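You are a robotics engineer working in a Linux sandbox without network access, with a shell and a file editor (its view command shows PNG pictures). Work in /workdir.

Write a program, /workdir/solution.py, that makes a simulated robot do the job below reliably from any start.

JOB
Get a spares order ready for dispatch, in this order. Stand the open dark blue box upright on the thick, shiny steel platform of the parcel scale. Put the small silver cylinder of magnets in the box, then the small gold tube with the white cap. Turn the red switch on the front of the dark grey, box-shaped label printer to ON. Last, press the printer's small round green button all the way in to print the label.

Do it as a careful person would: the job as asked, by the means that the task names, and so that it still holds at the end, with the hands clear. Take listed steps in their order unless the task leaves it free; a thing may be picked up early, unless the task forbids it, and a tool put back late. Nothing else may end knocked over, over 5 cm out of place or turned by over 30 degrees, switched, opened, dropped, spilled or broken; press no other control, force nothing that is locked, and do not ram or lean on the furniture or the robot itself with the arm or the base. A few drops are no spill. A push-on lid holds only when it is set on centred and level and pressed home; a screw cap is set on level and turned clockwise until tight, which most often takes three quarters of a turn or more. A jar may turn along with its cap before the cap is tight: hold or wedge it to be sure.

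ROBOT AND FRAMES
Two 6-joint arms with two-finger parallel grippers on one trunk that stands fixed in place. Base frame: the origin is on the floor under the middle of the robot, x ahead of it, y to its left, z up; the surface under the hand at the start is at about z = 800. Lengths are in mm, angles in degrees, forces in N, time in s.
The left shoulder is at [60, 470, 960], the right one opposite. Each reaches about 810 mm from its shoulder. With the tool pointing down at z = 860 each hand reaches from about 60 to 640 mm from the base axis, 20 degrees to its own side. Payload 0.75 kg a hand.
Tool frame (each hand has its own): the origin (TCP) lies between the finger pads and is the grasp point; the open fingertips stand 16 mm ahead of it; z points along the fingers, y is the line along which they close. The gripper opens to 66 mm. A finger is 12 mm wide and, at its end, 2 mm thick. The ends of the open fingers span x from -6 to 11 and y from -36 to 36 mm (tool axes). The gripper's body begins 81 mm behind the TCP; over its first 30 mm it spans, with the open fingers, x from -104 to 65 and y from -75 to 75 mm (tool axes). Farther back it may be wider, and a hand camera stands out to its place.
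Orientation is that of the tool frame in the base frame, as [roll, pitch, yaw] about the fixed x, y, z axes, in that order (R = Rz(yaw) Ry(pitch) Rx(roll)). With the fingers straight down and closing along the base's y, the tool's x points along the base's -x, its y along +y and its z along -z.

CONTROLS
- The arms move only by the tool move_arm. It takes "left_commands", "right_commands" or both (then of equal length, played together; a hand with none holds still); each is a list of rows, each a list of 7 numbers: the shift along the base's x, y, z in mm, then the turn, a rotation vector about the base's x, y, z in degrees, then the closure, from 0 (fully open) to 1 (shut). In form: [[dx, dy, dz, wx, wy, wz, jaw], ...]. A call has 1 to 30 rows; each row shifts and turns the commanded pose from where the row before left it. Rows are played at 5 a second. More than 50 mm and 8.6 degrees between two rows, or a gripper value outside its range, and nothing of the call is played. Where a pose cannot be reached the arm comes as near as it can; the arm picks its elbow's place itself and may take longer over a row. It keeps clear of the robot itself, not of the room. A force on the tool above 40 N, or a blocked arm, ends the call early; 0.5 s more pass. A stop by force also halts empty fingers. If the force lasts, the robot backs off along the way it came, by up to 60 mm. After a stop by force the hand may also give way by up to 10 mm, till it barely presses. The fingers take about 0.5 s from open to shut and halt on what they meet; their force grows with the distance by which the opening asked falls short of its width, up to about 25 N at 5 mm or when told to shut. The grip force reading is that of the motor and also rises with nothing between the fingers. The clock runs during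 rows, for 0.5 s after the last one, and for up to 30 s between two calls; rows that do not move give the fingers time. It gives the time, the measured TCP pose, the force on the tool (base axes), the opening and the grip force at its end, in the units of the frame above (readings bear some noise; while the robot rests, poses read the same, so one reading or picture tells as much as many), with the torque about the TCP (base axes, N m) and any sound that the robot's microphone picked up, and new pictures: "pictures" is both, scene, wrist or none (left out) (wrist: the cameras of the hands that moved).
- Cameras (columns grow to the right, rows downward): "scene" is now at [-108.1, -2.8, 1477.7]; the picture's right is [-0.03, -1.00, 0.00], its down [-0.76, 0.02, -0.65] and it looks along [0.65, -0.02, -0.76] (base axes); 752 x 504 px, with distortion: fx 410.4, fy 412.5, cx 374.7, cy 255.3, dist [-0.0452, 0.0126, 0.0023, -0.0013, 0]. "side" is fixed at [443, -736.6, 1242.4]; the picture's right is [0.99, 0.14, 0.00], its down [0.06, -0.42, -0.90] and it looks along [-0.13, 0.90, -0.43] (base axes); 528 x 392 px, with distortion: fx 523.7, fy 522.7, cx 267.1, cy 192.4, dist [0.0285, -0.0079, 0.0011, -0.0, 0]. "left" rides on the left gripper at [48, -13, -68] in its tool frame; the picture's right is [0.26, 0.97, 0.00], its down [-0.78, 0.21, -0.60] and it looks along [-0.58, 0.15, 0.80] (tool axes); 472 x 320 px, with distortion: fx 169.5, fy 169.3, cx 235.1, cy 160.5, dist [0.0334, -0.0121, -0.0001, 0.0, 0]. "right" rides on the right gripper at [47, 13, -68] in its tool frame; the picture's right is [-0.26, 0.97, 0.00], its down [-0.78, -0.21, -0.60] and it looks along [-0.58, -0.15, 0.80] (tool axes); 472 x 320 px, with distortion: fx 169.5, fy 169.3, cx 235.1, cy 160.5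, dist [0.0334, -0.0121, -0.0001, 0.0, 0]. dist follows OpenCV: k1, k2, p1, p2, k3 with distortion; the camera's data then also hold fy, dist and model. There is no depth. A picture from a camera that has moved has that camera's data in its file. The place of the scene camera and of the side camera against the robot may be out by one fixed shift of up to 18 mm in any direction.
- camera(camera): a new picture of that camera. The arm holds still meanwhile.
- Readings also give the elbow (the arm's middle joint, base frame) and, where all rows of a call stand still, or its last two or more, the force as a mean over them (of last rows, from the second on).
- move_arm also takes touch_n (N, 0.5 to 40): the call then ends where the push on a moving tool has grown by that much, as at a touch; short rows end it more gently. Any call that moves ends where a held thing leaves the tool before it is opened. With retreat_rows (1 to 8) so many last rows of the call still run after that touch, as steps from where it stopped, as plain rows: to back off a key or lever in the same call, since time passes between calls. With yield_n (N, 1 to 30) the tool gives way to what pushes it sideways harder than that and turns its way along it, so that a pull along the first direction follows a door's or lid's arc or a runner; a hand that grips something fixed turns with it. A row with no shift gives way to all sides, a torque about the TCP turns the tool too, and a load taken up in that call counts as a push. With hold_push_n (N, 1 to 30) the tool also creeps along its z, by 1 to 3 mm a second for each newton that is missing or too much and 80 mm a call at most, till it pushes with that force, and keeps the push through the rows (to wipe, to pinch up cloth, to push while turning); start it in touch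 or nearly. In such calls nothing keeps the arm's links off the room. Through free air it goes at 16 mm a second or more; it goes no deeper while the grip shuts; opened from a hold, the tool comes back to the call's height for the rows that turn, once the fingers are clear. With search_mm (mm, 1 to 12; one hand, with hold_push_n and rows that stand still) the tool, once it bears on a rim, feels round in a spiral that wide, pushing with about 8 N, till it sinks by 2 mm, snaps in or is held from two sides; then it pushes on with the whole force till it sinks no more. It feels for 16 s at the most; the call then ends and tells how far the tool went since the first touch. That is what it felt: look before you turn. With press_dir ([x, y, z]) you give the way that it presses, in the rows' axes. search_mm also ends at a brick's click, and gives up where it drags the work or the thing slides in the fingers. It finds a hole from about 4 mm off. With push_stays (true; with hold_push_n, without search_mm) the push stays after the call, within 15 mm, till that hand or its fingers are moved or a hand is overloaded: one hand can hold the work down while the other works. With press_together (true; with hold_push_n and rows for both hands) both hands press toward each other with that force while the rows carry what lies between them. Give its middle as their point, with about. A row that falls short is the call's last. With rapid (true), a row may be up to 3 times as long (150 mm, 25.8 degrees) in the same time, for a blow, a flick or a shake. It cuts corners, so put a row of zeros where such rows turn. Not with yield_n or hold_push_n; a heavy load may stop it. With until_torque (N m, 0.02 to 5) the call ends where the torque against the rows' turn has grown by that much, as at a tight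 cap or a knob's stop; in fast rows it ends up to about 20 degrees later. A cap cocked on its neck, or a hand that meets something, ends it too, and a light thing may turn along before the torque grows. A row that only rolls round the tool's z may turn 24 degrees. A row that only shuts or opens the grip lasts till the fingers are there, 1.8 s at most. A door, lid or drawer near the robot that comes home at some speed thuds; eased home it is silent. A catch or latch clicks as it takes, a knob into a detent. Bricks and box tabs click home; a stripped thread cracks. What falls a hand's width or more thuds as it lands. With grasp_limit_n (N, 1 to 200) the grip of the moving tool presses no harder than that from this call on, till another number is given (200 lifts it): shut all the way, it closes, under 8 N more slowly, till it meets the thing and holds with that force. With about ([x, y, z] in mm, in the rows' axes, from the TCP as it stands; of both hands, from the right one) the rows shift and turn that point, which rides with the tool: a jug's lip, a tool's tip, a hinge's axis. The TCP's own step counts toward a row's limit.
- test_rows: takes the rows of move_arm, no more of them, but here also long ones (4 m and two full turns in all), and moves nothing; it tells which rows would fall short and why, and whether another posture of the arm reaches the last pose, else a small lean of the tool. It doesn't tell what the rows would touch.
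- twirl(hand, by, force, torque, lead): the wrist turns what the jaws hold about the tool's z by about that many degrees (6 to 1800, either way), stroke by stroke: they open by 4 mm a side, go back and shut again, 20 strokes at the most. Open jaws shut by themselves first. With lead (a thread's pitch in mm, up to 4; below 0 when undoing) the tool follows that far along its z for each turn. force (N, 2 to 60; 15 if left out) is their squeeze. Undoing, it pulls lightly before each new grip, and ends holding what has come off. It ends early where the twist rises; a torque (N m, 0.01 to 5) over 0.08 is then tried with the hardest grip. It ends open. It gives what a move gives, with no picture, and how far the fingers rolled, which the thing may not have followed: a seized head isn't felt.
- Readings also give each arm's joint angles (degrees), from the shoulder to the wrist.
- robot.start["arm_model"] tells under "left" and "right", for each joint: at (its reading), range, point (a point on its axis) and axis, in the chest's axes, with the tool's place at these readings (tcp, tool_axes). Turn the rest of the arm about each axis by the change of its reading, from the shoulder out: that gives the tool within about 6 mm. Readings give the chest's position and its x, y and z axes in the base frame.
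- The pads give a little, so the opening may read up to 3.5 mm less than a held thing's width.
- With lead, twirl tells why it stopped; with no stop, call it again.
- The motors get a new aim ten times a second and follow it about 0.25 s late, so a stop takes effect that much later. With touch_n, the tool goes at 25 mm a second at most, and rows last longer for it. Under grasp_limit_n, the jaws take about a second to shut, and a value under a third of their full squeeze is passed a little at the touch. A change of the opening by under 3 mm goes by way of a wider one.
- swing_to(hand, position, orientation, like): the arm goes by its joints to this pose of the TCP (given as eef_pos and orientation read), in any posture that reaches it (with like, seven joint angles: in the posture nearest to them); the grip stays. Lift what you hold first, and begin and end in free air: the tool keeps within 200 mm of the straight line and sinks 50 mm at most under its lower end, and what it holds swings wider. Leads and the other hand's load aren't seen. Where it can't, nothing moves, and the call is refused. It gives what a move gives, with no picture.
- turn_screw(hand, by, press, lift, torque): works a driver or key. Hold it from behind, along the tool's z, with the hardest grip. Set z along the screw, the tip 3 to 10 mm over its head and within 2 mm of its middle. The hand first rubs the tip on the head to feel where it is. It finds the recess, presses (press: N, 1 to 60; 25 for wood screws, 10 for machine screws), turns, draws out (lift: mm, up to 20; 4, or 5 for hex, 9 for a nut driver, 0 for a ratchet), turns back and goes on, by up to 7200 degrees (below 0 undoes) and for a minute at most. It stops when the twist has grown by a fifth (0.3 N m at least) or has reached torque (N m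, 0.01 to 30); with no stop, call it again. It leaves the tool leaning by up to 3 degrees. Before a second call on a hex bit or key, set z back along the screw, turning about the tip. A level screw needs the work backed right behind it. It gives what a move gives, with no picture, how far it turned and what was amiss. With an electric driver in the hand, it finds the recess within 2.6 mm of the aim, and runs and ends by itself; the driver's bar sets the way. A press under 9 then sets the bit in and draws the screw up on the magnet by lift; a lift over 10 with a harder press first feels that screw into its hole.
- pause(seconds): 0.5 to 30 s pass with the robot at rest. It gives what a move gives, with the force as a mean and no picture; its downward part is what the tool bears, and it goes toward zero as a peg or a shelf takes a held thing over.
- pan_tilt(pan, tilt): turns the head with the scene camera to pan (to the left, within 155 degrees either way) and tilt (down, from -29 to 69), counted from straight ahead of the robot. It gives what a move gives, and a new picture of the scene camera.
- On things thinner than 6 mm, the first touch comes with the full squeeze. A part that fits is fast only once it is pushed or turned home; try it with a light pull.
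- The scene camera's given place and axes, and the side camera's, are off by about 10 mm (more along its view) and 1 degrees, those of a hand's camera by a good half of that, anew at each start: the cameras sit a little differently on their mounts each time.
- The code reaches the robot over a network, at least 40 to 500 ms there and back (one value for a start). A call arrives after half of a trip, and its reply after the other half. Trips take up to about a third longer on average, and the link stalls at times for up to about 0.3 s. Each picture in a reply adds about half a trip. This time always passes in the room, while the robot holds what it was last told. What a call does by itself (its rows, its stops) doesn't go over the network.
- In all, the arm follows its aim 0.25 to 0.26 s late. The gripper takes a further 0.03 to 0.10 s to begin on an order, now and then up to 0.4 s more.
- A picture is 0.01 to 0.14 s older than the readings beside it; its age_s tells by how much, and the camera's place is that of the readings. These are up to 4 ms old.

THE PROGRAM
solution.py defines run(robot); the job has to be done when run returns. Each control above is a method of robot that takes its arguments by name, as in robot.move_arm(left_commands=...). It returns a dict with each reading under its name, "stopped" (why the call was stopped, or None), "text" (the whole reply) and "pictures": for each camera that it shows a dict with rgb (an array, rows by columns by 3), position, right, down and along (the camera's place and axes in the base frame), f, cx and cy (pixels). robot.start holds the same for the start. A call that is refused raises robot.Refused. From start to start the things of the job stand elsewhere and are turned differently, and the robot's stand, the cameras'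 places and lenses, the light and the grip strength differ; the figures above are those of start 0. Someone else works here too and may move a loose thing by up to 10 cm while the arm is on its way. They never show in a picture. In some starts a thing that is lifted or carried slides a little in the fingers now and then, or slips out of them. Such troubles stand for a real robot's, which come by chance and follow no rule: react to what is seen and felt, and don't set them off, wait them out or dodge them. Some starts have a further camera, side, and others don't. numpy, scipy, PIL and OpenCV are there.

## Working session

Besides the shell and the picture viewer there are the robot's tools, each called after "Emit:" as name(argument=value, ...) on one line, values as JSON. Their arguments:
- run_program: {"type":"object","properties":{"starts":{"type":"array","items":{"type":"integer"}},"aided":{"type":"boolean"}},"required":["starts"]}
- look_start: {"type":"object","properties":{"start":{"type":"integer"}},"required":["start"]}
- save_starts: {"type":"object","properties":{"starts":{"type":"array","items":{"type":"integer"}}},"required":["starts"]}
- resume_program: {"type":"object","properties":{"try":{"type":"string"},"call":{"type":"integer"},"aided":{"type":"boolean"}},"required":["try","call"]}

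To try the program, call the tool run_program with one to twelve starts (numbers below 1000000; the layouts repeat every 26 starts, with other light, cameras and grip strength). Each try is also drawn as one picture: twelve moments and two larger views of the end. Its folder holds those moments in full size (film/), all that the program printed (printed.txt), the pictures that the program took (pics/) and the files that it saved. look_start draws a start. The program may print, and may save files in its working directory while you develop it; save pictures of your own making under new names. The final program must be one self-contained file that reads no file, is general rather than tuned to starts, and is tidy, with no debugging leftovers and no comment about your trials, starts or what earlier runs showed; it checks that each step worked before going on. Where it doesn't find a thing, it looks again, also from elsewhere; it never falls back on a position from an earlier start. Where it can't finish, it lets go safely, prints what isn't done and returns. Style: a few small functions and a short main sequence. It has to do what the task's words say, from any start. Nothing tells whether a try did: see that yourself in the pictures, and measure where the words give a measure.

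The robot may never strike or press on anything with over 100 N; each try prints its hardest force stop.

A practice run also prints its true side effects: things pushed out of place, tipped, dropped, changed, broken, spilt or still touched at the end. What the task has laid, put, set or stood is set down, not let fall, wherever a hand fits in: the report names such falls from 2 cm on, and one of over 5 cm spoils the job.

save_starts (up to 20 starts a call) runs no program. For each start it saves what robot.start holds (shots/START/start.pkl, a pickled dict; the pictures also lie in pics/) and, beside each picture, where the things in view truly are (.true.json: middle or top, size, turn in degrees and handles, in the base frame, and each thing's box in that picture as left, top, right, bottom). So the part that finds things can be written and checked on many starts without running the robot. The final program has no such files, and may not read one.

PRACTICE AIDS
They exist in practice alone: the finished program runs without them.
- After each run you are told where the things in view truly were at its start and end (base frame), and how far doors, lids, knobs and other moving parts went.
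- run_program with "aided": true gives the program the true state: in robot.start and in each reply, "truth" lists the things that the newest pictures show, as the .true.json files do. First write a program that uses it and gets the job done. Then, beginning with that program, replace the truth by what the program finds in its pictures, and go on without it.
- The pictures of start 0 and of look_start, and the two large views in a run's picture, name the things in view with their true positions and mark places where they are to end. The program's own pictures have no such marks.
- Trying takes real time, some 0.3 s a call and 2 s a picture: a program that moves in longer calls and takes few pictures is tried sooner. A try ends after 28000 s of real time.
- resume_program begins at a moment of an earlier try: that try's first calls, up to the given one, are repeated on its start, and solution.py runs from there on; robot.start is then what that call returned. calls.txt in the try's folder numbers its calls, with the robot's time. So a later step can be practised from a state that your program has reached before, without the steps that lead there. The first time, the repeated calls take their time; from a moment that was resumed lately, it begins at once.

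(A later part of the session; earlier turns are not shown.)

Emit:
run_program(starts=[522,523,524,527,528,529,530,533,536,537,539,540])

```text
start 522: the program ran to its end; ended at 307 s after 240 calls; force stops 0; side effects: none; picture: runs/041_start522/film.png
truly, at the start (base frame, mm): box base middle [392.0, -75.0, 822.0], turned 81.0 degrees; parcel scale platform top [500.0, 250.0, 859.0], turned -90.0 degrees; magnet stack middle [349.0, -205.0, 820.0], turned -30.0 degrees; eyelet refill tube middle [313.0, 194.0, 825.0], turned 12.0 degrees; label printer power switch middle [537.0, -168.0, 875.0], turned to 0.0 degrees (shut 0.0, open 90.0); label printer print button middle [540.0, -290.0, 860.0], slid to -0.0 (shut 0.0, open 5.0); parcel scale pan middle [500.0, 250.0, 854.0], slid to 1.2 (shut -2.0, open 10.0); parcel scale middle [528.0, 250.0, 1000.0], turned -90.0 degrees; parcel scale tare button middle [655.0, 150.0, 1159.0], slid to -0.0 (shut 0.0, open 5.0); label printer lid middle [655.0, -220.0, 918.0], turned to -0.0 degrees (shut 0.0, open 100.0); parcel scale power switch middle [652.0, 340.0, 1149.0], turned to 0.0 degrees (shut 0.0, open 90.0)
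truly, at the end (base frame, mm): box base middle [463.0, 243.0, 883.0], turned 87.0 degrees; parcel scale platform top [500.0, 250.0, 859.0], turned -90.0 degrees; magnet stack middle [465.0, 208.0, 883.0], turned -32.0 degrees; eyelet refill tube middle [464.0, 269.0, 888.0], turned -79.0 degrees; label printer power switch middle [537.0, -168.0, 875.0], turned to 90.0 degrees (shut 0.0, open 90.0); label printer print button middle [540.0, -290.0, 860.0], slid to -0.0 (shut 0.0, open 5.0); parcel scale pan middle [500.0, 250.0, 854.0], slid to 1.4 (shut -2.0, open 10.0); parcel scale middle [528.0, 250.0, 1000.0], turned -90.0 degrees; sample carton middle [380.0, 720.0, 875.0], turned -88.0 degrees; parcel scale power switch middle [652.0, 340.0, 1149.0], turned to 0.0 degrees (shut 0.0, open 90.0); dispatch bench labels drawer middle [391.0, 400.0, 681.0], slid to 0.0 (shut 0.0, open 328.0); label printer lid middle [655.0, -220.0, 918.0], turned to -0.0 degrees (shut 0.0, open 100.0)
truly, parts that move: label printer power switch turns from 0 (shut) to 90 (open) degrees: 0 at the start, 0 to 90 on the way, 90 at the end; label printer print button slides from 0 (shut) to 5 (open) mm: -0 at the start, -0 to 5 on the way, -0 at the end; parcel scale pan slides from -2 (shut) to 10 (open) mm: 1.2 at the start, 1.2 to 3.2 on the way, 1.4 at the end; parcel scale tare button slides from 0 (shut) to 5 (open) mm: -0 at the start, -0 to -0 on the way, -0 at the end; label printer lid turns from 0 (shut) to 100 (open) degrees: -0 at the start, -0 to -0 on the way, -0 at the end; parcel scale power switch turns from 0 (shut) to 90 (open) degrees: 0 at the start, 0 to 0 on the way, 0 at the end; dispatch bench labels drawer slides from 0 (shut) to 328 (open) mm: 0 at the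 start, 0 to 0 on the way, 0 at the end; code scanner power switch turns from 0 (shut) to 90 (open) degrees: 0 at the start, 0 to 0 on the way, 0 at the end
The order is packed, the printer is on and its button was pressed all the way in.

start 523: the program ran to its end; ended at 318 s after 255 calls; force stops 0; side effects: none; picture: runs/041_start523/film.png
truly, at the start (base frame, mm): box base middle [374.0, -34.0, 822.0], turned -16.0 degrees; parcel scale platform top [550.0, 250.0, 859.0], turned -90.0 degrees; magnet stack middle [347.0, -174.0, 820.0], turned 95.0 degrees; eyelet refill tube middle [290.0, 129.0, 825.0], turned -141.0 degrees; label printer power switch middle [587.0, -168.0, 875.0], turned to 0.0 degrees (shut 0.0, open 90.0); label printer print button middle [590.0, -290.0, 860.0], slid to -0.0 (shut 0.0, open 5.0); parcel scale pan middle [550.0, 250.0, 854.0], slid to 1.2 (shut -2.0, open 10.0); parcel scale middle [578.0, 250.0, 1000.0], turned -90.0 degrees; parcel scale tare button middle [705.0, 150.0, 1159.0], slid to -0.0 (shut 0.0, open 5.0)
truly, at the end (base frame, mm): box base middle [503.0, 243.0, 883.0], turned -86.0 degrees; parcel scale platform top [550.0, 250.0, 859.0], turned -90.0 degrees; magnet stack middle [501.0, 206.0, 883.0], turned 49.0 degrees; eyelet refill tube middle [500.0, 268.0, 888.0], turned 170.0 degrees; label printer power switch middle [587.0, -168.0, 875.0], turned to 90.0 degrees (shut 0.0, open 90.0); label printer print button middle [590.0, -290.0, 860.0], slid to -0.0 (shut 0.0, open 5.0); sample carton middle [430.0, 720.0, 875.0], turned -88.0 degrees; parcel scale pan middle [550.0, 250.0, 854.0], slid to 1.4 (shut -2.0, open 10.0); parcel scale middle [578.0,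 250.0, 1000.0], turned -90.0 degrees; dispatch bench labels drawer middle [441.0, 400.0, 681.0], slid to 0.0 (shut 0.0, open 328.0); parcel scale power switch middle [702.0, 340.0, 1149.0], turned to 0.0 degrees (shut 0.0, open 90.0)
truly, parts that move: label printer power switch turns from 0 (shut) to 90 (open) degrees: 0 at the start, 0 to 90 on the way, 90 at the end; label printer print button slides from 0 (shut) to 5 (open) mm: -0 at the start, -0 to 5 on the way, -0 at the end; parcel scale pan slides from -2 (shut) to 10 (open) mm: 1.2 at the start, 1.2 to 3.3 on the way, 1.4 at the end; parcel scale tare button slides from 0 (shut) to 5 (open) mm: -0 at the start, -0 to -0 on the way, -0 at the end; dispatch bench labels drawer slides from 0 (shut) to 328 (open) mm: 0 at the start, 0 to 0 on the way, 0 at the end; parcel scale power switch turns from 0 (shut) to 90 (open) degrees: 0 at the start, 0 to 0 on the way, 0 at the end; label printer lid turns from 0 (shut) to 100 (open) degrees: -0 at the start, -0 to -0 on the way, -0 at the end; code scanner power switch turns from 0 (shut) to 90 (open) degrees: 0 at the start, 0 to 0 on the way, 0 at the end
Setback: the box moved
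Setback: the box moved
The order is packed, the printer is on and its button was pressed all the way in.

start 524: the program ran to its end; ended at 320 s after 239 calls; force stops 0; side effects: none; picture: runs/041_start524/film.png
truly, at the start (base frame, mm): box base middle [278.0, -144.0, 822.0], turned 94.0 degrees; parcel scale platform top [500.0, 200.0, 859.0], turned -90.0 degrees; magnet stack middle [371.0, -175.0, 820.0], turned -114.0 degrees; eyelet refill tube middle [236.0, 135.0, 825.0], turned -8.0 degrees; label printer power switch middle [537.0, -218.0, 875.0], turned to 0.0 degrees (shut 0.0, open 90.0); label printer print button middle [540.0, -340.0, 860.0], slid to -0.0 (shut 0.0, open 5.0); parcel scale pan middle [500.0, 200.0, 854.0], slid to 1.2 (shut -2.0, open 10.0); parcel scale middle [528.0, 200.0, 1000.0], turned -90.0 degrees; parcel scale tare button middle [655.0, 100.0, 1159.0], slid to -0.0 (shut 0.0, open 5.0); label printer lid middle [655.0, -270.0, 918.0], turned to -0.0 degrees (shut 0.0, open 100.0)
truly, at the end (base frame, mm): box base middle [454.0, 199.0, 883.0], turned 86.0 degrees; parcel scale platform top [500.0, 200.0, 859.0], turned -90.0 degrees; magnet stack middle [455.0, 164.0, 883.0], turned -144.0 degrees; eyelet refill tube middle [457.0, 225.0, 888.0], turned -41.0 degrees; label printer power switch middle [537.0, -218.0, 875.0], turned to 90.0 degrees (shut 0.0, open 90.0); label printer print button middle [540.0, -340.0, 860.0], slid to -0.0 (shut 0.0, open 5.0); sample carton middle [380.0, 670.0, 875.0], turned -88.0 degrees; parcel scale pan middle [500.0, 200.0, 854.0], slid to 1.4 (shut -2.0, open 10.0); parcel scale middle [528.0, 200.0, 1000.0], turned -90.0 degrees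; parcel scale power switch middle [652.0, 290.0, 1149.0], turned to 0.0 degrees (shut 0.0, open 90.0); dispatch bench labels drawer middle [391.0, 350.0, 681.0], slid to 0.0 (shut 0.0, open 328.0); label printer lid middle [655.0, -270.0, 918.0], turned to -0.0 degrees (shut 0.0, open 100.0)
truly, parts that move: label printer power switch turns from 0 (shut) to 90 (open) degrees: 0 at the start, 0 to 90 on the way, 90 at the end; label printer print button slides from 0 (shut) to 5 (open) mm: -0 at the start, -0 to 5 on the way, -0 at the end; parcel scale pan slides from -2 (shut) to 10 (open) mm: 1.2 at the start, 1.2 to 3.5 on the way, 1.4 at the end; parcel scale tare button slides from 0 (shut) to 5 (open) mm: -0 at the start, -0 to -0 on the way, -0 at the end; label printer lid turns from 0 (shut) to 100 (open) degrees: -0 at the start, -0 to -0 on the way, -0 at the end; parcel scale power switch turns from 0 (shut) to 90 (open) degrees: 0 at the start, 0 to 0 on the way, 0 at the end; dispatch bench labels drawer slides from 0 (shut) to 328 (open) mm: 0 at the start, 0 to 0 on the way, 0 at the end; code scanner power switch turns from 0 (shut) to 90 (open) degrees: 0 at the start, 0 to 0 on the way, 0 at the end
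The order is packed, the printer is on and its button was pressed all the way in.

start 527: the program ran to its end; ended at 382 s after 267 calls; force stops 0; side effects: none; picture: runs/041_start527/film.png
truly, at the start (base frame, mm): box base middle [438.0, -131.0, 822.0], turned -84.0 degrees; parcel scale platform top [550.0, 200.0, 859.0], turned -90.0 degrees; magnet stack middle [300.0, -286.0, 820.0], turned 173.0 degrees; eyelet refill tube middle [320.0, 218.0, 825.0], turned 0.0 degrees; label printer power switch middle [587.0, -218.0, 875.0], turned to 0.0 degrees (shut 0.0, open 90.0); label printer print button middle [590.0, -340.0, 860.0], slid to -0.0 (shut 0.0, open 5.0); parcel scale pan middle [550.0, 200.0, 854.0], slid to 1.2 (shut -2.0, open 10.0); parcel scale middle [578.0, 200.0, 1000.0], turned -90.0 degrees; parcel scale tare button middle [705.0, 100.0, 1159.0], slid to -0.0 (shut 0.0, open 5.0); label printer lid middle [705.0, -270.0, 918.0], turned to -0.0 degrees (shut 0.0, open 100.0); parcel scale power switch middle [702.0, 290.0, 1149.0], turned to 0.0 degrees (shut 0.0, open 90.0)
truly, at the end (base frame, mm): box base middle [505.0, 219.0, 883.0], turned -92.0 degrees; parcel scale platform top [550.0, 200.0, 859.0], turned -90.0 degrees; magnet stack middle [507.0, 186.0, 883.0], turned 114.0 degrees; eyelet refill tube middle [507.0, 246.0, 888.0], turned -45.0 degrees; label printer power switch middle [587.0, -218.0, 875.0], turned to 90.0 degrees (shut 0.0, open 90.0); label printer print button middle [590.0, -340.0, 860.0], slid to -0.0 (shut 0.0, open 5.0); sample carton middle [430.0, 670.0, 875.0], turned -88.0 degrees; parcel scale pan middle [550.0, 200.0, 854.0], slid to 1.4 (shut -2.0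, open 10.0); dispatch bench labels drawer middle [441.0, 350.0, 681.0], slid to 0.0 (shut 0.0, open 328.0); parcel scale middle [578.0, 200.0, 1000.0], turned -90.0 degrees; parcel scale power switch middle [702.0, 290.0, 1149.0], turned to 0.0 degrees (shut 0.0, open 90.0)
truly, parts that move: label printer power switch turns from 0 (shut) to 90 (open) degrees: 0 at the start, 0 to 90 on the way, 90 at the end; label printer print button slides from 0 (shut) to 5 (open) mm: -0 at the start, -0 to 5 on the way, -0 at the end; parcel scale pan slides from -2 (shut) to 10 (open) mm: 1.2 at the start, 1.2 to 3 on the way, 1.4 at the end; parcel scale tare button slides from 0 (shut) to 5 (open) mm: -0 at the start, -0 to -0 on the way, -0 at the end; label printer lid turns from 0 (shut) to 100 (open) degrees: -0 at the start, -0 to -0 on the way, -0 at the end; parcel scale power switch turns from 0 (shut) to 90 (open) degrees: 0 at the start, 0 to 0 on the way, 0 at the end; dispatch bench labels drawer slides from 0 (shut) to 328 (open) mm: 0 at the start, 0 to 0 on the way, 0 at the end; code scanner power switch turns from 0 (shut) to 90 (open) degrees: 0 at the start, 0 to 0 on the way, 0 at the end
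The order is packed, the printer is on and its button was pressed all the way in.

start 528: the program ran to its end; ended at 325 s after 224 calls; force stops 0; side effects: none; picture: runs/041_start528/film.png
truly, at the start (base frame, mm): box base middle [478.0, -47.0, 822.0], turned -32.0 degrees; parcel scale platform top [550.0, 250.0, 859.0], turned -90.0 degrees; magnet stack middle [292.0, -84.0, 820.0], turned -116.0 degrees; eyelet refill tube middle [340.0, 153.0, 825.0], turned -110.0 degrees; label printer power switch middle [587.0, -168.0, 875.0], turned to 0.0 degrees (shut 0.0, open 90.0); label printer print button middle [590.0, -290.0, 860.0], slid to -0.0 (shut 0.0, open 5.0); label printer lid middle [705.0, -220.0, 918.0], turned to -0.0 degrees (shut 0.0, open 100.0); parcel scale pan middle [550.0, 250.0, 854.0], slid to 1.2 (shut -2.0, open 10.0); parcel scale middle [578.0, 250.0, 1000.0], turned -90.0 degrees; parcel scale tare button middle [705.0, 150.0, 1159.0], slid to -0.0 (shut 0.0, open 5.0)
truly, at the end (base frame, mm): box base middle [527.0, 257.0, 883.0], turned -88.0 degrees; parcel scale platform top [550.0, 250.0, 859.0], turned -90.0 degrees; magnet stack middle [529.0, 223.0, 883.0], turned -146.0 degrees; eyelet refill tube middle [528.0, 284.0, 888.0], turned 167.0 degrees; label printer power switch middle [587.0, -168.0, 875.0], turned to 89.8 degrees (shut 0.0, open 90.0); label printer print button middle [590.0, -290.0, 860.0], slid to -0.0 (shut 0.0, open 5.0); parcel scale pan middle [550.0, 250.0, 854.0], slid to 1.4 (shut -2.0, open 10.0); sample carton middle [430.0, 720.0, 875.0], turned -88.0 degrees; parcel scale middle [578.0, 250.0, 1000.0], turned -90.0 degrees; dispatch bench labels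 drawer middle [441.0, 400.0, 681.0], slid to 0.0 (shut 0.0, open 328.0); parcel scale power switch middle [702.0, 340.0, 1149.0], turned to 0.0 degrees (shut 0.0, open 90.0)
truly, parts that move: label printer power switch turns from 0 (shut) to 90 (open) degrees: 0 at the start, 0 to 90 on the way, 89.8 at the end; label printer print button slides from 0 (shut) to 5 (open) mm: -0 at the start, -0 to 5 on the way, -0 at the end; label printer lid turns from 0 (shut) to 100 (open) degrees: -0 at the start, -0 to -0 on the way, -0 at the end; parcel scale pan slides from -2 (shut) to 10 (open) mm: 1.2 at the start, 1.2 to 2.6 on the way, 1.4 at the end; parcel scale tare button slides from 0 (shut) to 5 (open) mm: -0 at the start, -0 to -0 on the way, -0 at the end; dispatch bench labels drawer slides from 0 (shut) to 328 (open) mm: 0 at the start, 0 to 0 on the way, 0 at the end; parcel scale power switch turns from 0 (shut) to 90 (open) degrees: 0 at the start, 0 to 0 on the way, 0 at the end; code scanner power switch turns from 0 (shut) to 90 (open) degrees: 0 at the start, 0 to 0 on the way, 0 at the end
The order is packed, the printer is on and its button was pressed all the way in.

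start 529: the program ran to its end; ended at 326 s after 240 calls; force stops 0; side effects: none; picture: runs/041_start529/film.png
truly, at the start (base frame, mm): box base middle [340.0, -12.0, 822.0], turned -153.0 degrees; parcel scale platform top [550.0, 250.0, 859.0], turned -90.0 degrees; magnet stack middle [343.0, -224.0, 820.0], turned -134.0 degrees; eyelet refill tube middle [329.0, 182.0, 825.0], turned -76.0 degrees; label printer power switch middle [587.0, -168.0, 875.0], turned to 0.0 degrees (shut 0.0, open 90.0); label printer print button middle [590.0, -290.0, 860.0], slid to -0.0 (shut 0.0, open 5.0); parcel scale pan middle [550.0, 250.0, 854.0], slid to 1.2 (shut -2.0, open 10.0); parcel scale middle [578.0, 250.0, 1000.0], turned -90.0 degrees; parcel scale tare button middle [705.0, 150.0, 1159.0], slid to -0.0 (shut 0.0, open 5.0)
truly, at the end (base frame, mm): box base middle [525.0, 256.0, 883.0], turned 88.0 degrees; parcel scale platform top [550.0, 250.0, 859.0], turned -90.0 degrees; magnet stack middle [526.0, 222.0, 883.0], turned -179.0 degrees; eyelet refill tube middle [528.0, 282.0, 888.0], turned -151.0 degrees; label printer power switch middle [587.0, -168.0, 875.0], turned to 90.0 degrees (shut 0.0, open 90.0); label printer print button middle [590.0, -290.0, 860.0], slid to -0.0 (shut 0.0, open 5.0); sample carton middle [430.0, 720.0, 875.0], turned -88.0 degrees; parcel scale pan middle [550.0, 250.0, 854.0], slid to 1.4 (shut -2.0, open 10.0); parcel scale middle [578.0, 250.0, 1000.0], turned -90.0 degrees; dispatch bench labels drawer middle [441.0, 400.0, 681.0], slid to 0.0 (shut 0.0, open 328.0); parcel scale power switch middle [702.0, 340.0, 1149.0], turned to 0.0 degrees (shut 0.0, open 90.0)
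truly, parts that move: label printer power switch turns from 0 (shut) to 90 (open) degrees: 0 at the start, 0 to 90 on the way, 90 at the end; label printer print button slides from 0 (shut) to 5 (open) mm: -0 at the start, -0 to 5 on the way, -0 at the end; parcel scale pan slides from -2 (shut) to 10 (open) mm: 1.2 at the start, 1.2 to 2.8 on the way, 1.4 at the end; parcel scale tare button slides from 0 (shut) to 5 (open) mm: -0 at the start, -0 to -0 on the way, -0 at the end; dispatch bench labels drawer slides from 0 (shut) to 328 (open) mm: 0 at the start, 0 to 0 on the way, 0 at the end; parcel scale power switch turns from 0 (shut) to 90 (open) degrees: 0 at the start, 0 to 0 on the way, 0 at the end; label printer lid turns from 0 (shut) to 100 (open) degrees: -0 at the start, -0 to -0 on the way, -0 at the end; code scanner power switch turns from 0 (shut) to 90 (open) degrees: 0 at the start, 0 to 0 on the way, 0 at the end
The order is packed, the printer is on and its button was pressed all the way in.

start 530: the program ran to its end; ended at 328 s after 242 calls; force stops 0; side effects: none; picture: runs/041_start530/film.png
truly, at the start (base frame, mm): box base middle [333.0, -16.0, 822.0], turned -79.0 degrees; parcel scale platform top [550.0, 250.0, 859.0], turned -90.0 degrees; magnet stack middle [465.0, -65.0, 820.0], turned 170.0 degrees; eyelet refill tube middle [346.0, 180.0, 825.0], turned 53.0 degrees; label printer power switch middle [587.0, -168.0, 875.0], turned to 0.0 degrees (shut 0.0, open 90.0); label printer print button middle [590.0, -290.0, 860.0], slid to -0.0 (shut 0.0, open 5.0); parcel scale pan middle [550.0, 250.0, 854.0], slid to 1.2 (shut -2.0, open 10.0); parcel scale middle [578.0, 250.0, 1000.0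], turned -90.0 degrees; parcel scale tare button middle [705.0, 150.0, 1159.0], slid to -0.0 (shut 0.0, open 5.0)
truly, at the end (base frame, mm): box base middle [517.0, 256.0, 883.0], turned -88.0 degrees; parcel scale platform top [550.0, 250.0, 859.0], turned -90.0 degrees; magnet stack middle [516.0, 226.0, 883.0], turned 108.0 degrees; eyelet refill tube middle [516.0, 288.0, 888.0], turned -39.0 degrees; label printer power switch middle [587.0, -168.0, 875.0], turned to 89.4 degrees (shut 0.0, open 90.0); label printer print button middle [590.0, -290.0, 860.0], slid to -0.0 (shut 0.0, open 5.0); parcel scale pan middle [550.0, 250.0, 854.0], slid to 1.4 (shut -2.0, open 10.0); sample carton middle [430.0, 720.0, 875.0], turned -88.0 degrees; parcel scale middle [578.0, 250.0, 1000.0], turned -90.0 degrees; dispatch bench labels drawer middle [441.0, 400.0, 681.0], slid to 0.0 (shut 0.0, open 328.0); parcel scale power switch middle [702.0, 340.0, 1149.0], turned to 0.0 degrees (shut 0.0, open 90.0)
truly, parts that move: label printer power switch turns from 0 (shut) to 90 (open) degrees: 0 at the start, 0 to 90 on the way, 89.4 at the end; label printer print button slides from 0 (shut) to 5 (open) mm: -0 at the start, -0 to 5 on the way, -0 at the end; parcel scale pan slides from -2 (shut) to 10 (open) mm: 1.2 at the start, 1.2 to 3.3 on the way, 1.4 at the end; parcel scale tare button slides from 0 (shut) to 5 (open) mm: -0 at the start, -0 to -0 on the way, -0 at the end; dispatch bench labels drawer slides from 0 (shut) to 328 (open) mm: 0 at the start, 0 to 0 on the way, 0 at the end; parcel scale power switch turns from 0 (shut) to 90 (open) degrees: 0 at the start, 0 to 0 on the way, 0 at the end; label printer lid turns from 0 (shut) to 100 (open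) degrees: -0 at the start, -0 to -0 on the way, -0 at the end; code scanner power switch turns from 0 (shut) to 90 (open) degrees: 0 at the start, 0 to 0 on the way, 0 at the end
Setback: the box moved
The order is packed, the printer is on and its button was pressed all the way in.

start 533: the program ran to its end; ended at 318 s after 228 calls; force stops 0; side effects: none; picture: runs/041_start533/film.png
truly, at the start (base frame, mm): box base middle [420.0, -24.0, 822.0], turned -46.0 degrees; parcel scale platform top [550.0, 250.0, 859.0], turned -90.0 degrees; magnet stack middle [383.0, -273.0, 820.0], turned 38.0 degrees; eyelet refill tube middle [286.0, 95.0, 825.0], turned 57.0 degrees; label printer power switch middle [587.0, -168.0, 875.0], turned to 0.0 degrees (shut 0.0, open 90.0); label printer print button middle [590.0, -290.0, 860.0], slid to -0.0 (shut 0.0, open 5.0); label printer lid middle [705.0, -220.0, 918.0], turned to -0.0 degrees (shut 0.0, open 100.0); parcel scale pan middle [550.0, 250.0, 854.0], slid to 1.2 (shut -2.0, open 10.0); parcel scale middle [578.0, 250.0, 1000.0], turned -90.0 degrees; parcel scale tare button middle [705.0, 150.0, 1159.0], slid to -0.0 (shut 0.0, open 5.0)
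truly, at the end (base frame, mm): box base middle [555.0, 263.0, 883.0], turned -86.0 degrees; parcel scale platform top [550.0, 250.0, 859.0], turned -90.0 degrees; magnet stack middle [557.0, 233.0, 883.0], turned 77.0 degrees; eyelet refill tube middle [556.0, 293.0, 888.0], turned 16.0 degrees; label printer power switch middle [587.0, -168.0, 875.0], turned to 89.2 degrees (shut 0.0, open 90.0); label printer print button middle [590.0, -290.0, 860.0], slid to -0.0 (shut 0.0, open 5.0); sample carton middle [430.0, 720.0, 875.0], turned -88.0 degrees; parcel scale pan middle [550.0, 250.0, 854.0], slid to 1.4 (shut -2.0, open 10.0); parcel scale middle [578.0, 250.0, 1000.0], turned -90.0 degrees; dispatch bench labels drawer middle [441.0, 400.0, 681.0], slid to 0.0 (shut 0.0, open 328.0); parcel scale power switch middle [702.0, 340.0, 1149.0], turned to 0.0 degrees (shut 0.0, open 90.0)
truly, parts that move: label printer power switch turns from 0 (shut) to 90 (open) degrees: 0 at the start, 0 to 90 on the way, 89.2 at the end; label printer print button slides from 0 (shut) to 5 (open) mm: -0 at the start, -0 to 5 on the way, -0 at the end; label printer lid turns from 0 (shut) to 100 (open) degrees: -0 at the start, -0 to -0 on the way, -0 at the end; parcel scale pan slides from -2 (shut) to 10 (open) mm: 1.2 at the start, 1.2 to 2.8 on the way, 1.4 at the end; parcel scale tare button slides from 0 (shut) to 5 (open) mm: -0 at the start, -0 to -0 on the way, -0 at the end; dispatch bench labels drawer slides from 0 (shut) to 328 (open) mm: 0 at the start, 0 to 0 on the way, 0 at the end; parcel scale power switch turns from 0 (shut) to 90 (open) degrees: 0 at the start, 0 to 0 on the way, 0 at the end; code scanner power switch turns from 0 (shut) to 90 (open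) degrees: 0 at the start, 0 to 0 on the way, 0 at the end
The order is packed, the printer is on and its button was pressed all the way in.

start 536: the program ran to its end; ended at 337 s after 256 calls; force stops 0; side effects: none; picture: runs/041_start536/film.png
truly, at the start (base frame, mm): box base middle [394.0, -111.0, 822.0], turned -172.0 degrees; parcel scale platform top [550.0, 200.0, 859.0], turned -90.0 degrees; magnet stack middle [309.0, -235.0, 820.0], turned -86.0 degrees; eyelet refill tube middle [315.0, 101.0, 825.0], turned 44.0 degrees; label printer power switch middle [587.0, -218.0, 875.0], turned to 0.0 degrees (shut 0.0, open 90.0); label printer print button middle [590.0, -340.0, 860.0], slid to -0.0 (shut 0.0, open 5.0); parcel scale pan middle [550.0, 200.0, 854.0], slid to 1.2 (shut -2.0, open 10.0); parcel scale middle [578.0, 200.0, 1000.0], turned -90.0 degrees
truly, at the end (base frame, mm): box base middle [495.0, 222.0, 883.0], turned -90.0 degrees; parcel scale platform top [550.0, 200.0, 859.0], turned -90.0 degrees; magnet stack middle [494.0, 187.0, 883.0], turned -151.0 degrees; eyelet refill tube middle [496.0, 248.0, 888.0], turned -16.0 degrees; label printer power switch middle [587.0, -218.0, 875.0], turned to 90.0 degrees (shut 0.0, open 90.0); label printer print button middle [590.0, -340.0, 860.0], slid to -0.0 (shut 0.0, open 5.0); sample carton middle [430.0, 670.0, 875.0], turned -88.0 degrees; parcel scale pan middle [550.0, 200.0, 854.0], slid to 1.4 (shut -2.0, open 10.0); parcel scale middle [578.0, 200.0, 1000.0], turned -90.0 degrees; dispatch bench labels drawer middle [441.0, 350.0, 681.0], slid to 0.0 (shut 0.0, open 328.0); parcel scale power switch middle [702.0, 290.0, 1149.0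], turned to 0.0 degrees (shut 0.0, open 90.0)
truly, parts that move: label printer power switch turns from 0 (shut) to 90 (open) degrees: 0 at the start, 0 to 90 on the way, 90 at the end; label printer print button slides from 0 (shut) to 5 (open) mm: -0 at the start, -0 to 5 on the way, -0 at the end; parcel scale pan slides from -2 (shut) to 10 (open) mm: 1.2 at the start, 1.2 to 3 on the way, 1.4 at the end; dispatch bench labels drawer slides from 0 (shut) to 328 (open) mm: 0 at the start, 0 to 0 on the way, 0 at the end; parcel scale power switch turns from 0 (shut) to 90 (open) degrees: 0 at the start, 0 to 0 on the way, 0 at the end; label printer lid turns from 0 (shut) to 100 (open) degrees: -0 at the start, -0 to -0 on the way, -0 at the end; parcel scale tare button slides from 0 (shut) to 5 (open) mm: -0 at the start, -0 to -0 on the way, -0 at the end; code scanner power switch turns from 0 (shut) to 90 (open) degrees: 0 at the start, 0 to 0 on the way, 0 at the end
Setback: the box moved
The order is packed, the printer is on and its button was pressed all the way in.

start 537: the program ran to its end; ended at 292 s after 228 calls; force stops 0; side effects: none; picture: runs/041_start537/film.png
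truly, at the start (base frame, mm): box base middle [369.0, -59.0, 822.0], turned 3.0 degrees; parcel scale platform top [500.0, 250.0, 859.0], turned -90.0 degrees; magnet stack middle [342.0, -268.0, 820.0], turned -69.0 degrees; eyelet refill tube middle [269.0, 135.0, 825.0], turned 84.0 degrees; label printer power switch middle [537.0, -168.0, 875.0], turned to 0.0 degrees (shut 0.0, open 90.0); label printer print button middle [540.0, -290.0, 860.0], slid to -0.0 (shut 0.0, open 5.0); parcel scale pan middle [500.0, 250.0, 854.0], slid to 1.2 (shut -2.0, open 10.0); parcel scale middle [528.0, 250.0, 1000.0], turned -90.0 degrees; parcel scale tare button middle [655.0, 150.0, 1159.0], slid to -0.0 (shut 0.0, open 5.0); label printer lid middle [655.0, -220.0, 918.0], turned to -0.0 degrees (shut 0.0, open 100.0)
truly, at the end (base frame, mm): box base middle [468.0, 249.0, 883.0], turned -89.0 degrees; parcel scale platform top [500.0, 250.0, 859.0], turned -90.0 degrees; magnet stack middle [469.0, 215.0, 883.0], turned -103.0 degrees; eyelet refill tube middle [468.0, 277.0, 888.0], turned 23.0 degrees; label printer power switch middle [537.0, -168.0, 875.0], turned to 90.0 degrees (shut 0.0, open 90.0); label printer print button middle [540.0, -290.0, 860.0], slid to -0.0 (shut 0.0, open 5.0); parcel scale pan middle [500.0, 250.0, 854.0], slid to 1.4 (shut -2.0, open 10.0); parcel scale middle [528.0, 250.0, 1000.0], turned -90.0 degrees; sample carton middle [380.0, 720.0, 875.0], turned -88.0 degrees; parcel scale power switch middle [652.0, 340.0, 1149.0], turned to 0.0 degrees (shut 0.0, open 90.0); dispatch bench labels drawer middle [391.0, 400.0, 681.0], slid to 0.0 (shut 0.0, open 328.0); label printer lid middle [655.0, -220.0, 918.0], turned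 to -0.0 degrees (shut 0.0, open 100.0)
truly, parts that move: label printer power switch turns from 0 (shut) to 90 (open) degrees: 0 at the start, 0 to 90 on the way, 90 at the end; label printer print button slides from 0 (shut) to 5 (open) mm: -0 at the start, -0 to 5 on the way, -0 at the end; parcel scale pan slides from -2 (shut) to 10 (open) mm: 1.2 at the start, 1.2 to 3.2 on the way, 1.4 at the end; parcel scale tare button slides from 0 (shut) to 5 (open) mm: -0 at the start, -0 to -0 on the way, -0 at the end; label printer lid turns from 0 (shut) to 100 (open) degrees: -0 at the start, -0 to -0 on the way, -0 at the end; parcel scale power switch turns from 0 (shut) to 90 (open) degrees: 0 at the start, 0 to 0 on the way, 0 at the end; dispatch bench labels drawer slides from 0 (shut) to 328 (open) mm: 0 at the start, 0 to 0 on the way, 0 at the end; code scanner power switch turns from 0 (shut) to 90 (open) degrees: 0 at the start, 0 to 0 on the way, 0 at the end
The order is packed, the printer is on and its button was pressed all the way in.

start 539: the program ran to its end; ended at 369 s after 260 calls; force stops 0; side effects: none; picture: runs/041_start539/film.png
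truly, at the start (base frame, mm): box base middle [381.0, -73.0, 822.0], turned -155.0 degrees; parcel scale platform top [550.0, 300.0, 859.0], turned -90.0 degrees; magnet stack middle [493.0, -95.0, 820.0], turned -119.0 degrees; eyelet refill tube middle [334.0, 149.0, 825.0], turned 79.0 degrees; label printer power switch middle [587.0, -118.0, 875.0], turned to 0.0 degrees (shut 0.0, open 90.0); label printer print button middle [590.0, -240.0, 860.0], slid to -0.0 (shut 0.0, open 5.0); label printer lid middle [705.0, -170.0, 918.0], turned to -0.0 degrees (shut 0.0, open 100.0); parcel scale pan middle [550.0, 300.0, 854.0], slid to 1.2 (shut -2.0, open 10.0); parcel scale middle [578.0, 300.0, 1000.0], turned -90.0 degrees
truly, at the end (base frame, mm): box base middle [514.0, 294.0, 883.0], turned -84.0 degrees; parcel scale platform top [550.0, 300.0, 859.0], turned -90.0 degrees; magnet stack middle [516.0, 264.0, 883.0], turned -159.0 degrees; eyelet refill tube middle [515.0, 327.0, 888.0], turned 2.0 degrees; label printer power switch middle [587.0, -118.0, 875.0], turned to 90.0 degrees (shut 0.0, open 90.0); label printer print button middle [590.0, -240.0, 860.0], slid to -0.0 (shut 0.0, open 5.0); parcel scale pan middle [550.0, 300.0, 854.0], slid to 1.4 (shut -2.0, open 10.0); parcel scale middle [578.0, 300.0, 1000.0], turned -90.0 degrees; dispatch bench labels drawer middle [441.0, 450.0, 681.0], slid to 0.0 (shut 0.0, open 328.0); sample carton middle [430.0, 770.0, 875.0], turned -88.0 degrees; parcel scale power switch middle [702.0, 390.0, 1149.0], turned to 0.0 degrees (shut 0.0, open 90.0)
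truly, parts that move: label printer power switch turns from 0 (shut) to 90 (open) degrees: 0 at the start, 0 to 90 on the way, 90 at the end; label printer print button slides from 0 (shut) to 5 (open) mm: -0 at the start, -0 to 5 on the way, -0 at the end; label printer lid turns from 0 (shut) to 100 (open) degrees: -0 at the start, -0 to -0 on the way, -0 at the end; parcel scale pan slides from -2 (shut) to 10 (open) mm: 1.2 at the start, 1.2 to 3.1 on the way, 1.4 at the end; dispatch bench labels drawer slides from 0 (shut) to 328 (open) mm: 0 at the start, 0 to 0 on the way, 0 at the end; parcel scale power switch turns from 0 (shut) to 90 (open) degrees: 0 at the start, 0 to 0 on the way, 0 at the end; parcel scale tare button slides from 0 (shut) to 5 (open) mm: -0 at the start, -0 to -0 on the way, -0 at the end; code scanner power switch turns from 0 (shut) to 90 (open) degrees: 0 at the start, 0 to 0 on the way, 0 at the end
The order is packed, the printer is on and its button was pressed all the way in.

start 540: the program ran to its end; ended at 344 s after 238 calls; force stops 0; side effects: none; picture: runs/041_start540/film.png
truly, at the start (base frame, mm): box base middle [357.0, -138.0, 822.0], turned -91.0 degrees; parcel scale platform top [500.0, 250.0, 859.0], turned -90.0 degrees; magnet stack middle [280.0, -174.0, 820.0], turned 25.0 degrees; eyelet refill tube middle [279.0, 184.0, 825.0], turned -176.0 degrees; label printer power switch middle [537.0, -168.0, 875.0], turned to 0.0 degrees (shut 0.0, open 90.0); label printer print button middle [540.0, -290.0, 860.0], slid to -0.0 (shut 0.0, open 5.0); parcel scale pan middle [500.0, 250.0, 854.0], slid to 1.2 (shut -2.0, open 10.0); parcel scale middle [528.0, 250.0, 1000.0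], turned -90.0 degrees; parcel scale tare button middle [655.0, 150.0, 1159.0], slid to -0.0 (shut 0.0, open 5.0); label printer lid middle [655.0, -220.0, 918.0], turned to -0.0 degrees (shut 0.0, open 100.0)
truly, at the end (base frame, mm): box base middle [467.0, 251.0, 883.0], turned -90.0 degrees; parcel scale platform top [500.0, 250.0, 859.0], turned -90.0 degrees; magnet stack middle [470.0, 213.0, 883.0], turned 23.0 degrees; eyelet refill tube middle [469.0, 275.0, 888.0], turned 126.0 degrees; label printer power switch middle [537.0, -168.0, 875.0], turned to 90.0 degrees (shut 0.0, open 90.0); label printer print button middle [540.0, -290.0, 860.0], slid to -0.0 (shut 0.0, open 5.0); parcel scale pan middle [500.0, 250.0, 854.0], slid to 1.4 (shut -2.0, open 10.0); parcel scale middle [528.0, 250.0, 1000.0], turned -90.0 degrees; sample carton middle [380.0, 720.0, 875.0], turned -88.0 degrees; parcel scale power switch middle [652.0, 340.0, 1149.0], turned to 0.0 degrees (shut 0.0, open 90.0); dispatch bench labels drawer middle [391.0, 400.0, 681.0], slid to 0.0 (shut 0.0, open 328.0); label printer lid middle [655.0, -220.0, 918.0], turned to -0.0 degrees (shut 0.0, open 100.0)
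truly, parts that move: label printer power switch turns from 0 (shut) to 90 (open) degrees: 0 at the start, 0 to 90 on the way, 90 at the end; label printer print button slides from 0 (shut) to 5 (open) mm: -0 at the start, -0 to 5 on the way, -0 at the end; parcel scale pan slides from -2 (shut) to 10 (open) mm: 1.2 at the start, 1.2 to 3.2 on the way, 1.4 at the end; parcel scale tare button slides from 0 (shut) to 5 (open) mm: -0 at the start, -0 to -0 on the way, -0 at the end; label printer lid turns from 0 (shut) to 100 (open) degrees: -0 at the start, -0 to -0 on the way, -0 at the end; parcel scale power switch turns from 0 (shut) to 90 (open) degrees: 0 at the start, 0 to 0 on the way, 0 at the end; dispatch bench labels drawer slides from 0 (shut) to 328 (open) mm: 0 at the start, 0 to 0 on the way, 0 at the end; code scanner power switch turns from 0 (shut) to 90 (open) degrees: 0 at the start, 0 to 0 on the way, 0 at the end
The order is packed, the printer is on and its button was pressed all the way in.
```

```bash
cd /workdir && cmp solution.py dev/sol_041.py && echo same && wc -l solution.py && ls runs | tail -14 && ls runs/041_start540 && cat runs/041_start540/printed.txt
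```

```text
same
895 solution.py
040_start412
040_start413
041_start522
041_start523
041_start524
041_start527
041_start528
041_start529
041_start530
041_start533
041_start536
041_start537
041_start539
041_start540
calls.txt
film
film.png
pics
printed.txt
solution.py
The order is packed, the printer is on and its button was pressed all the way in.
```

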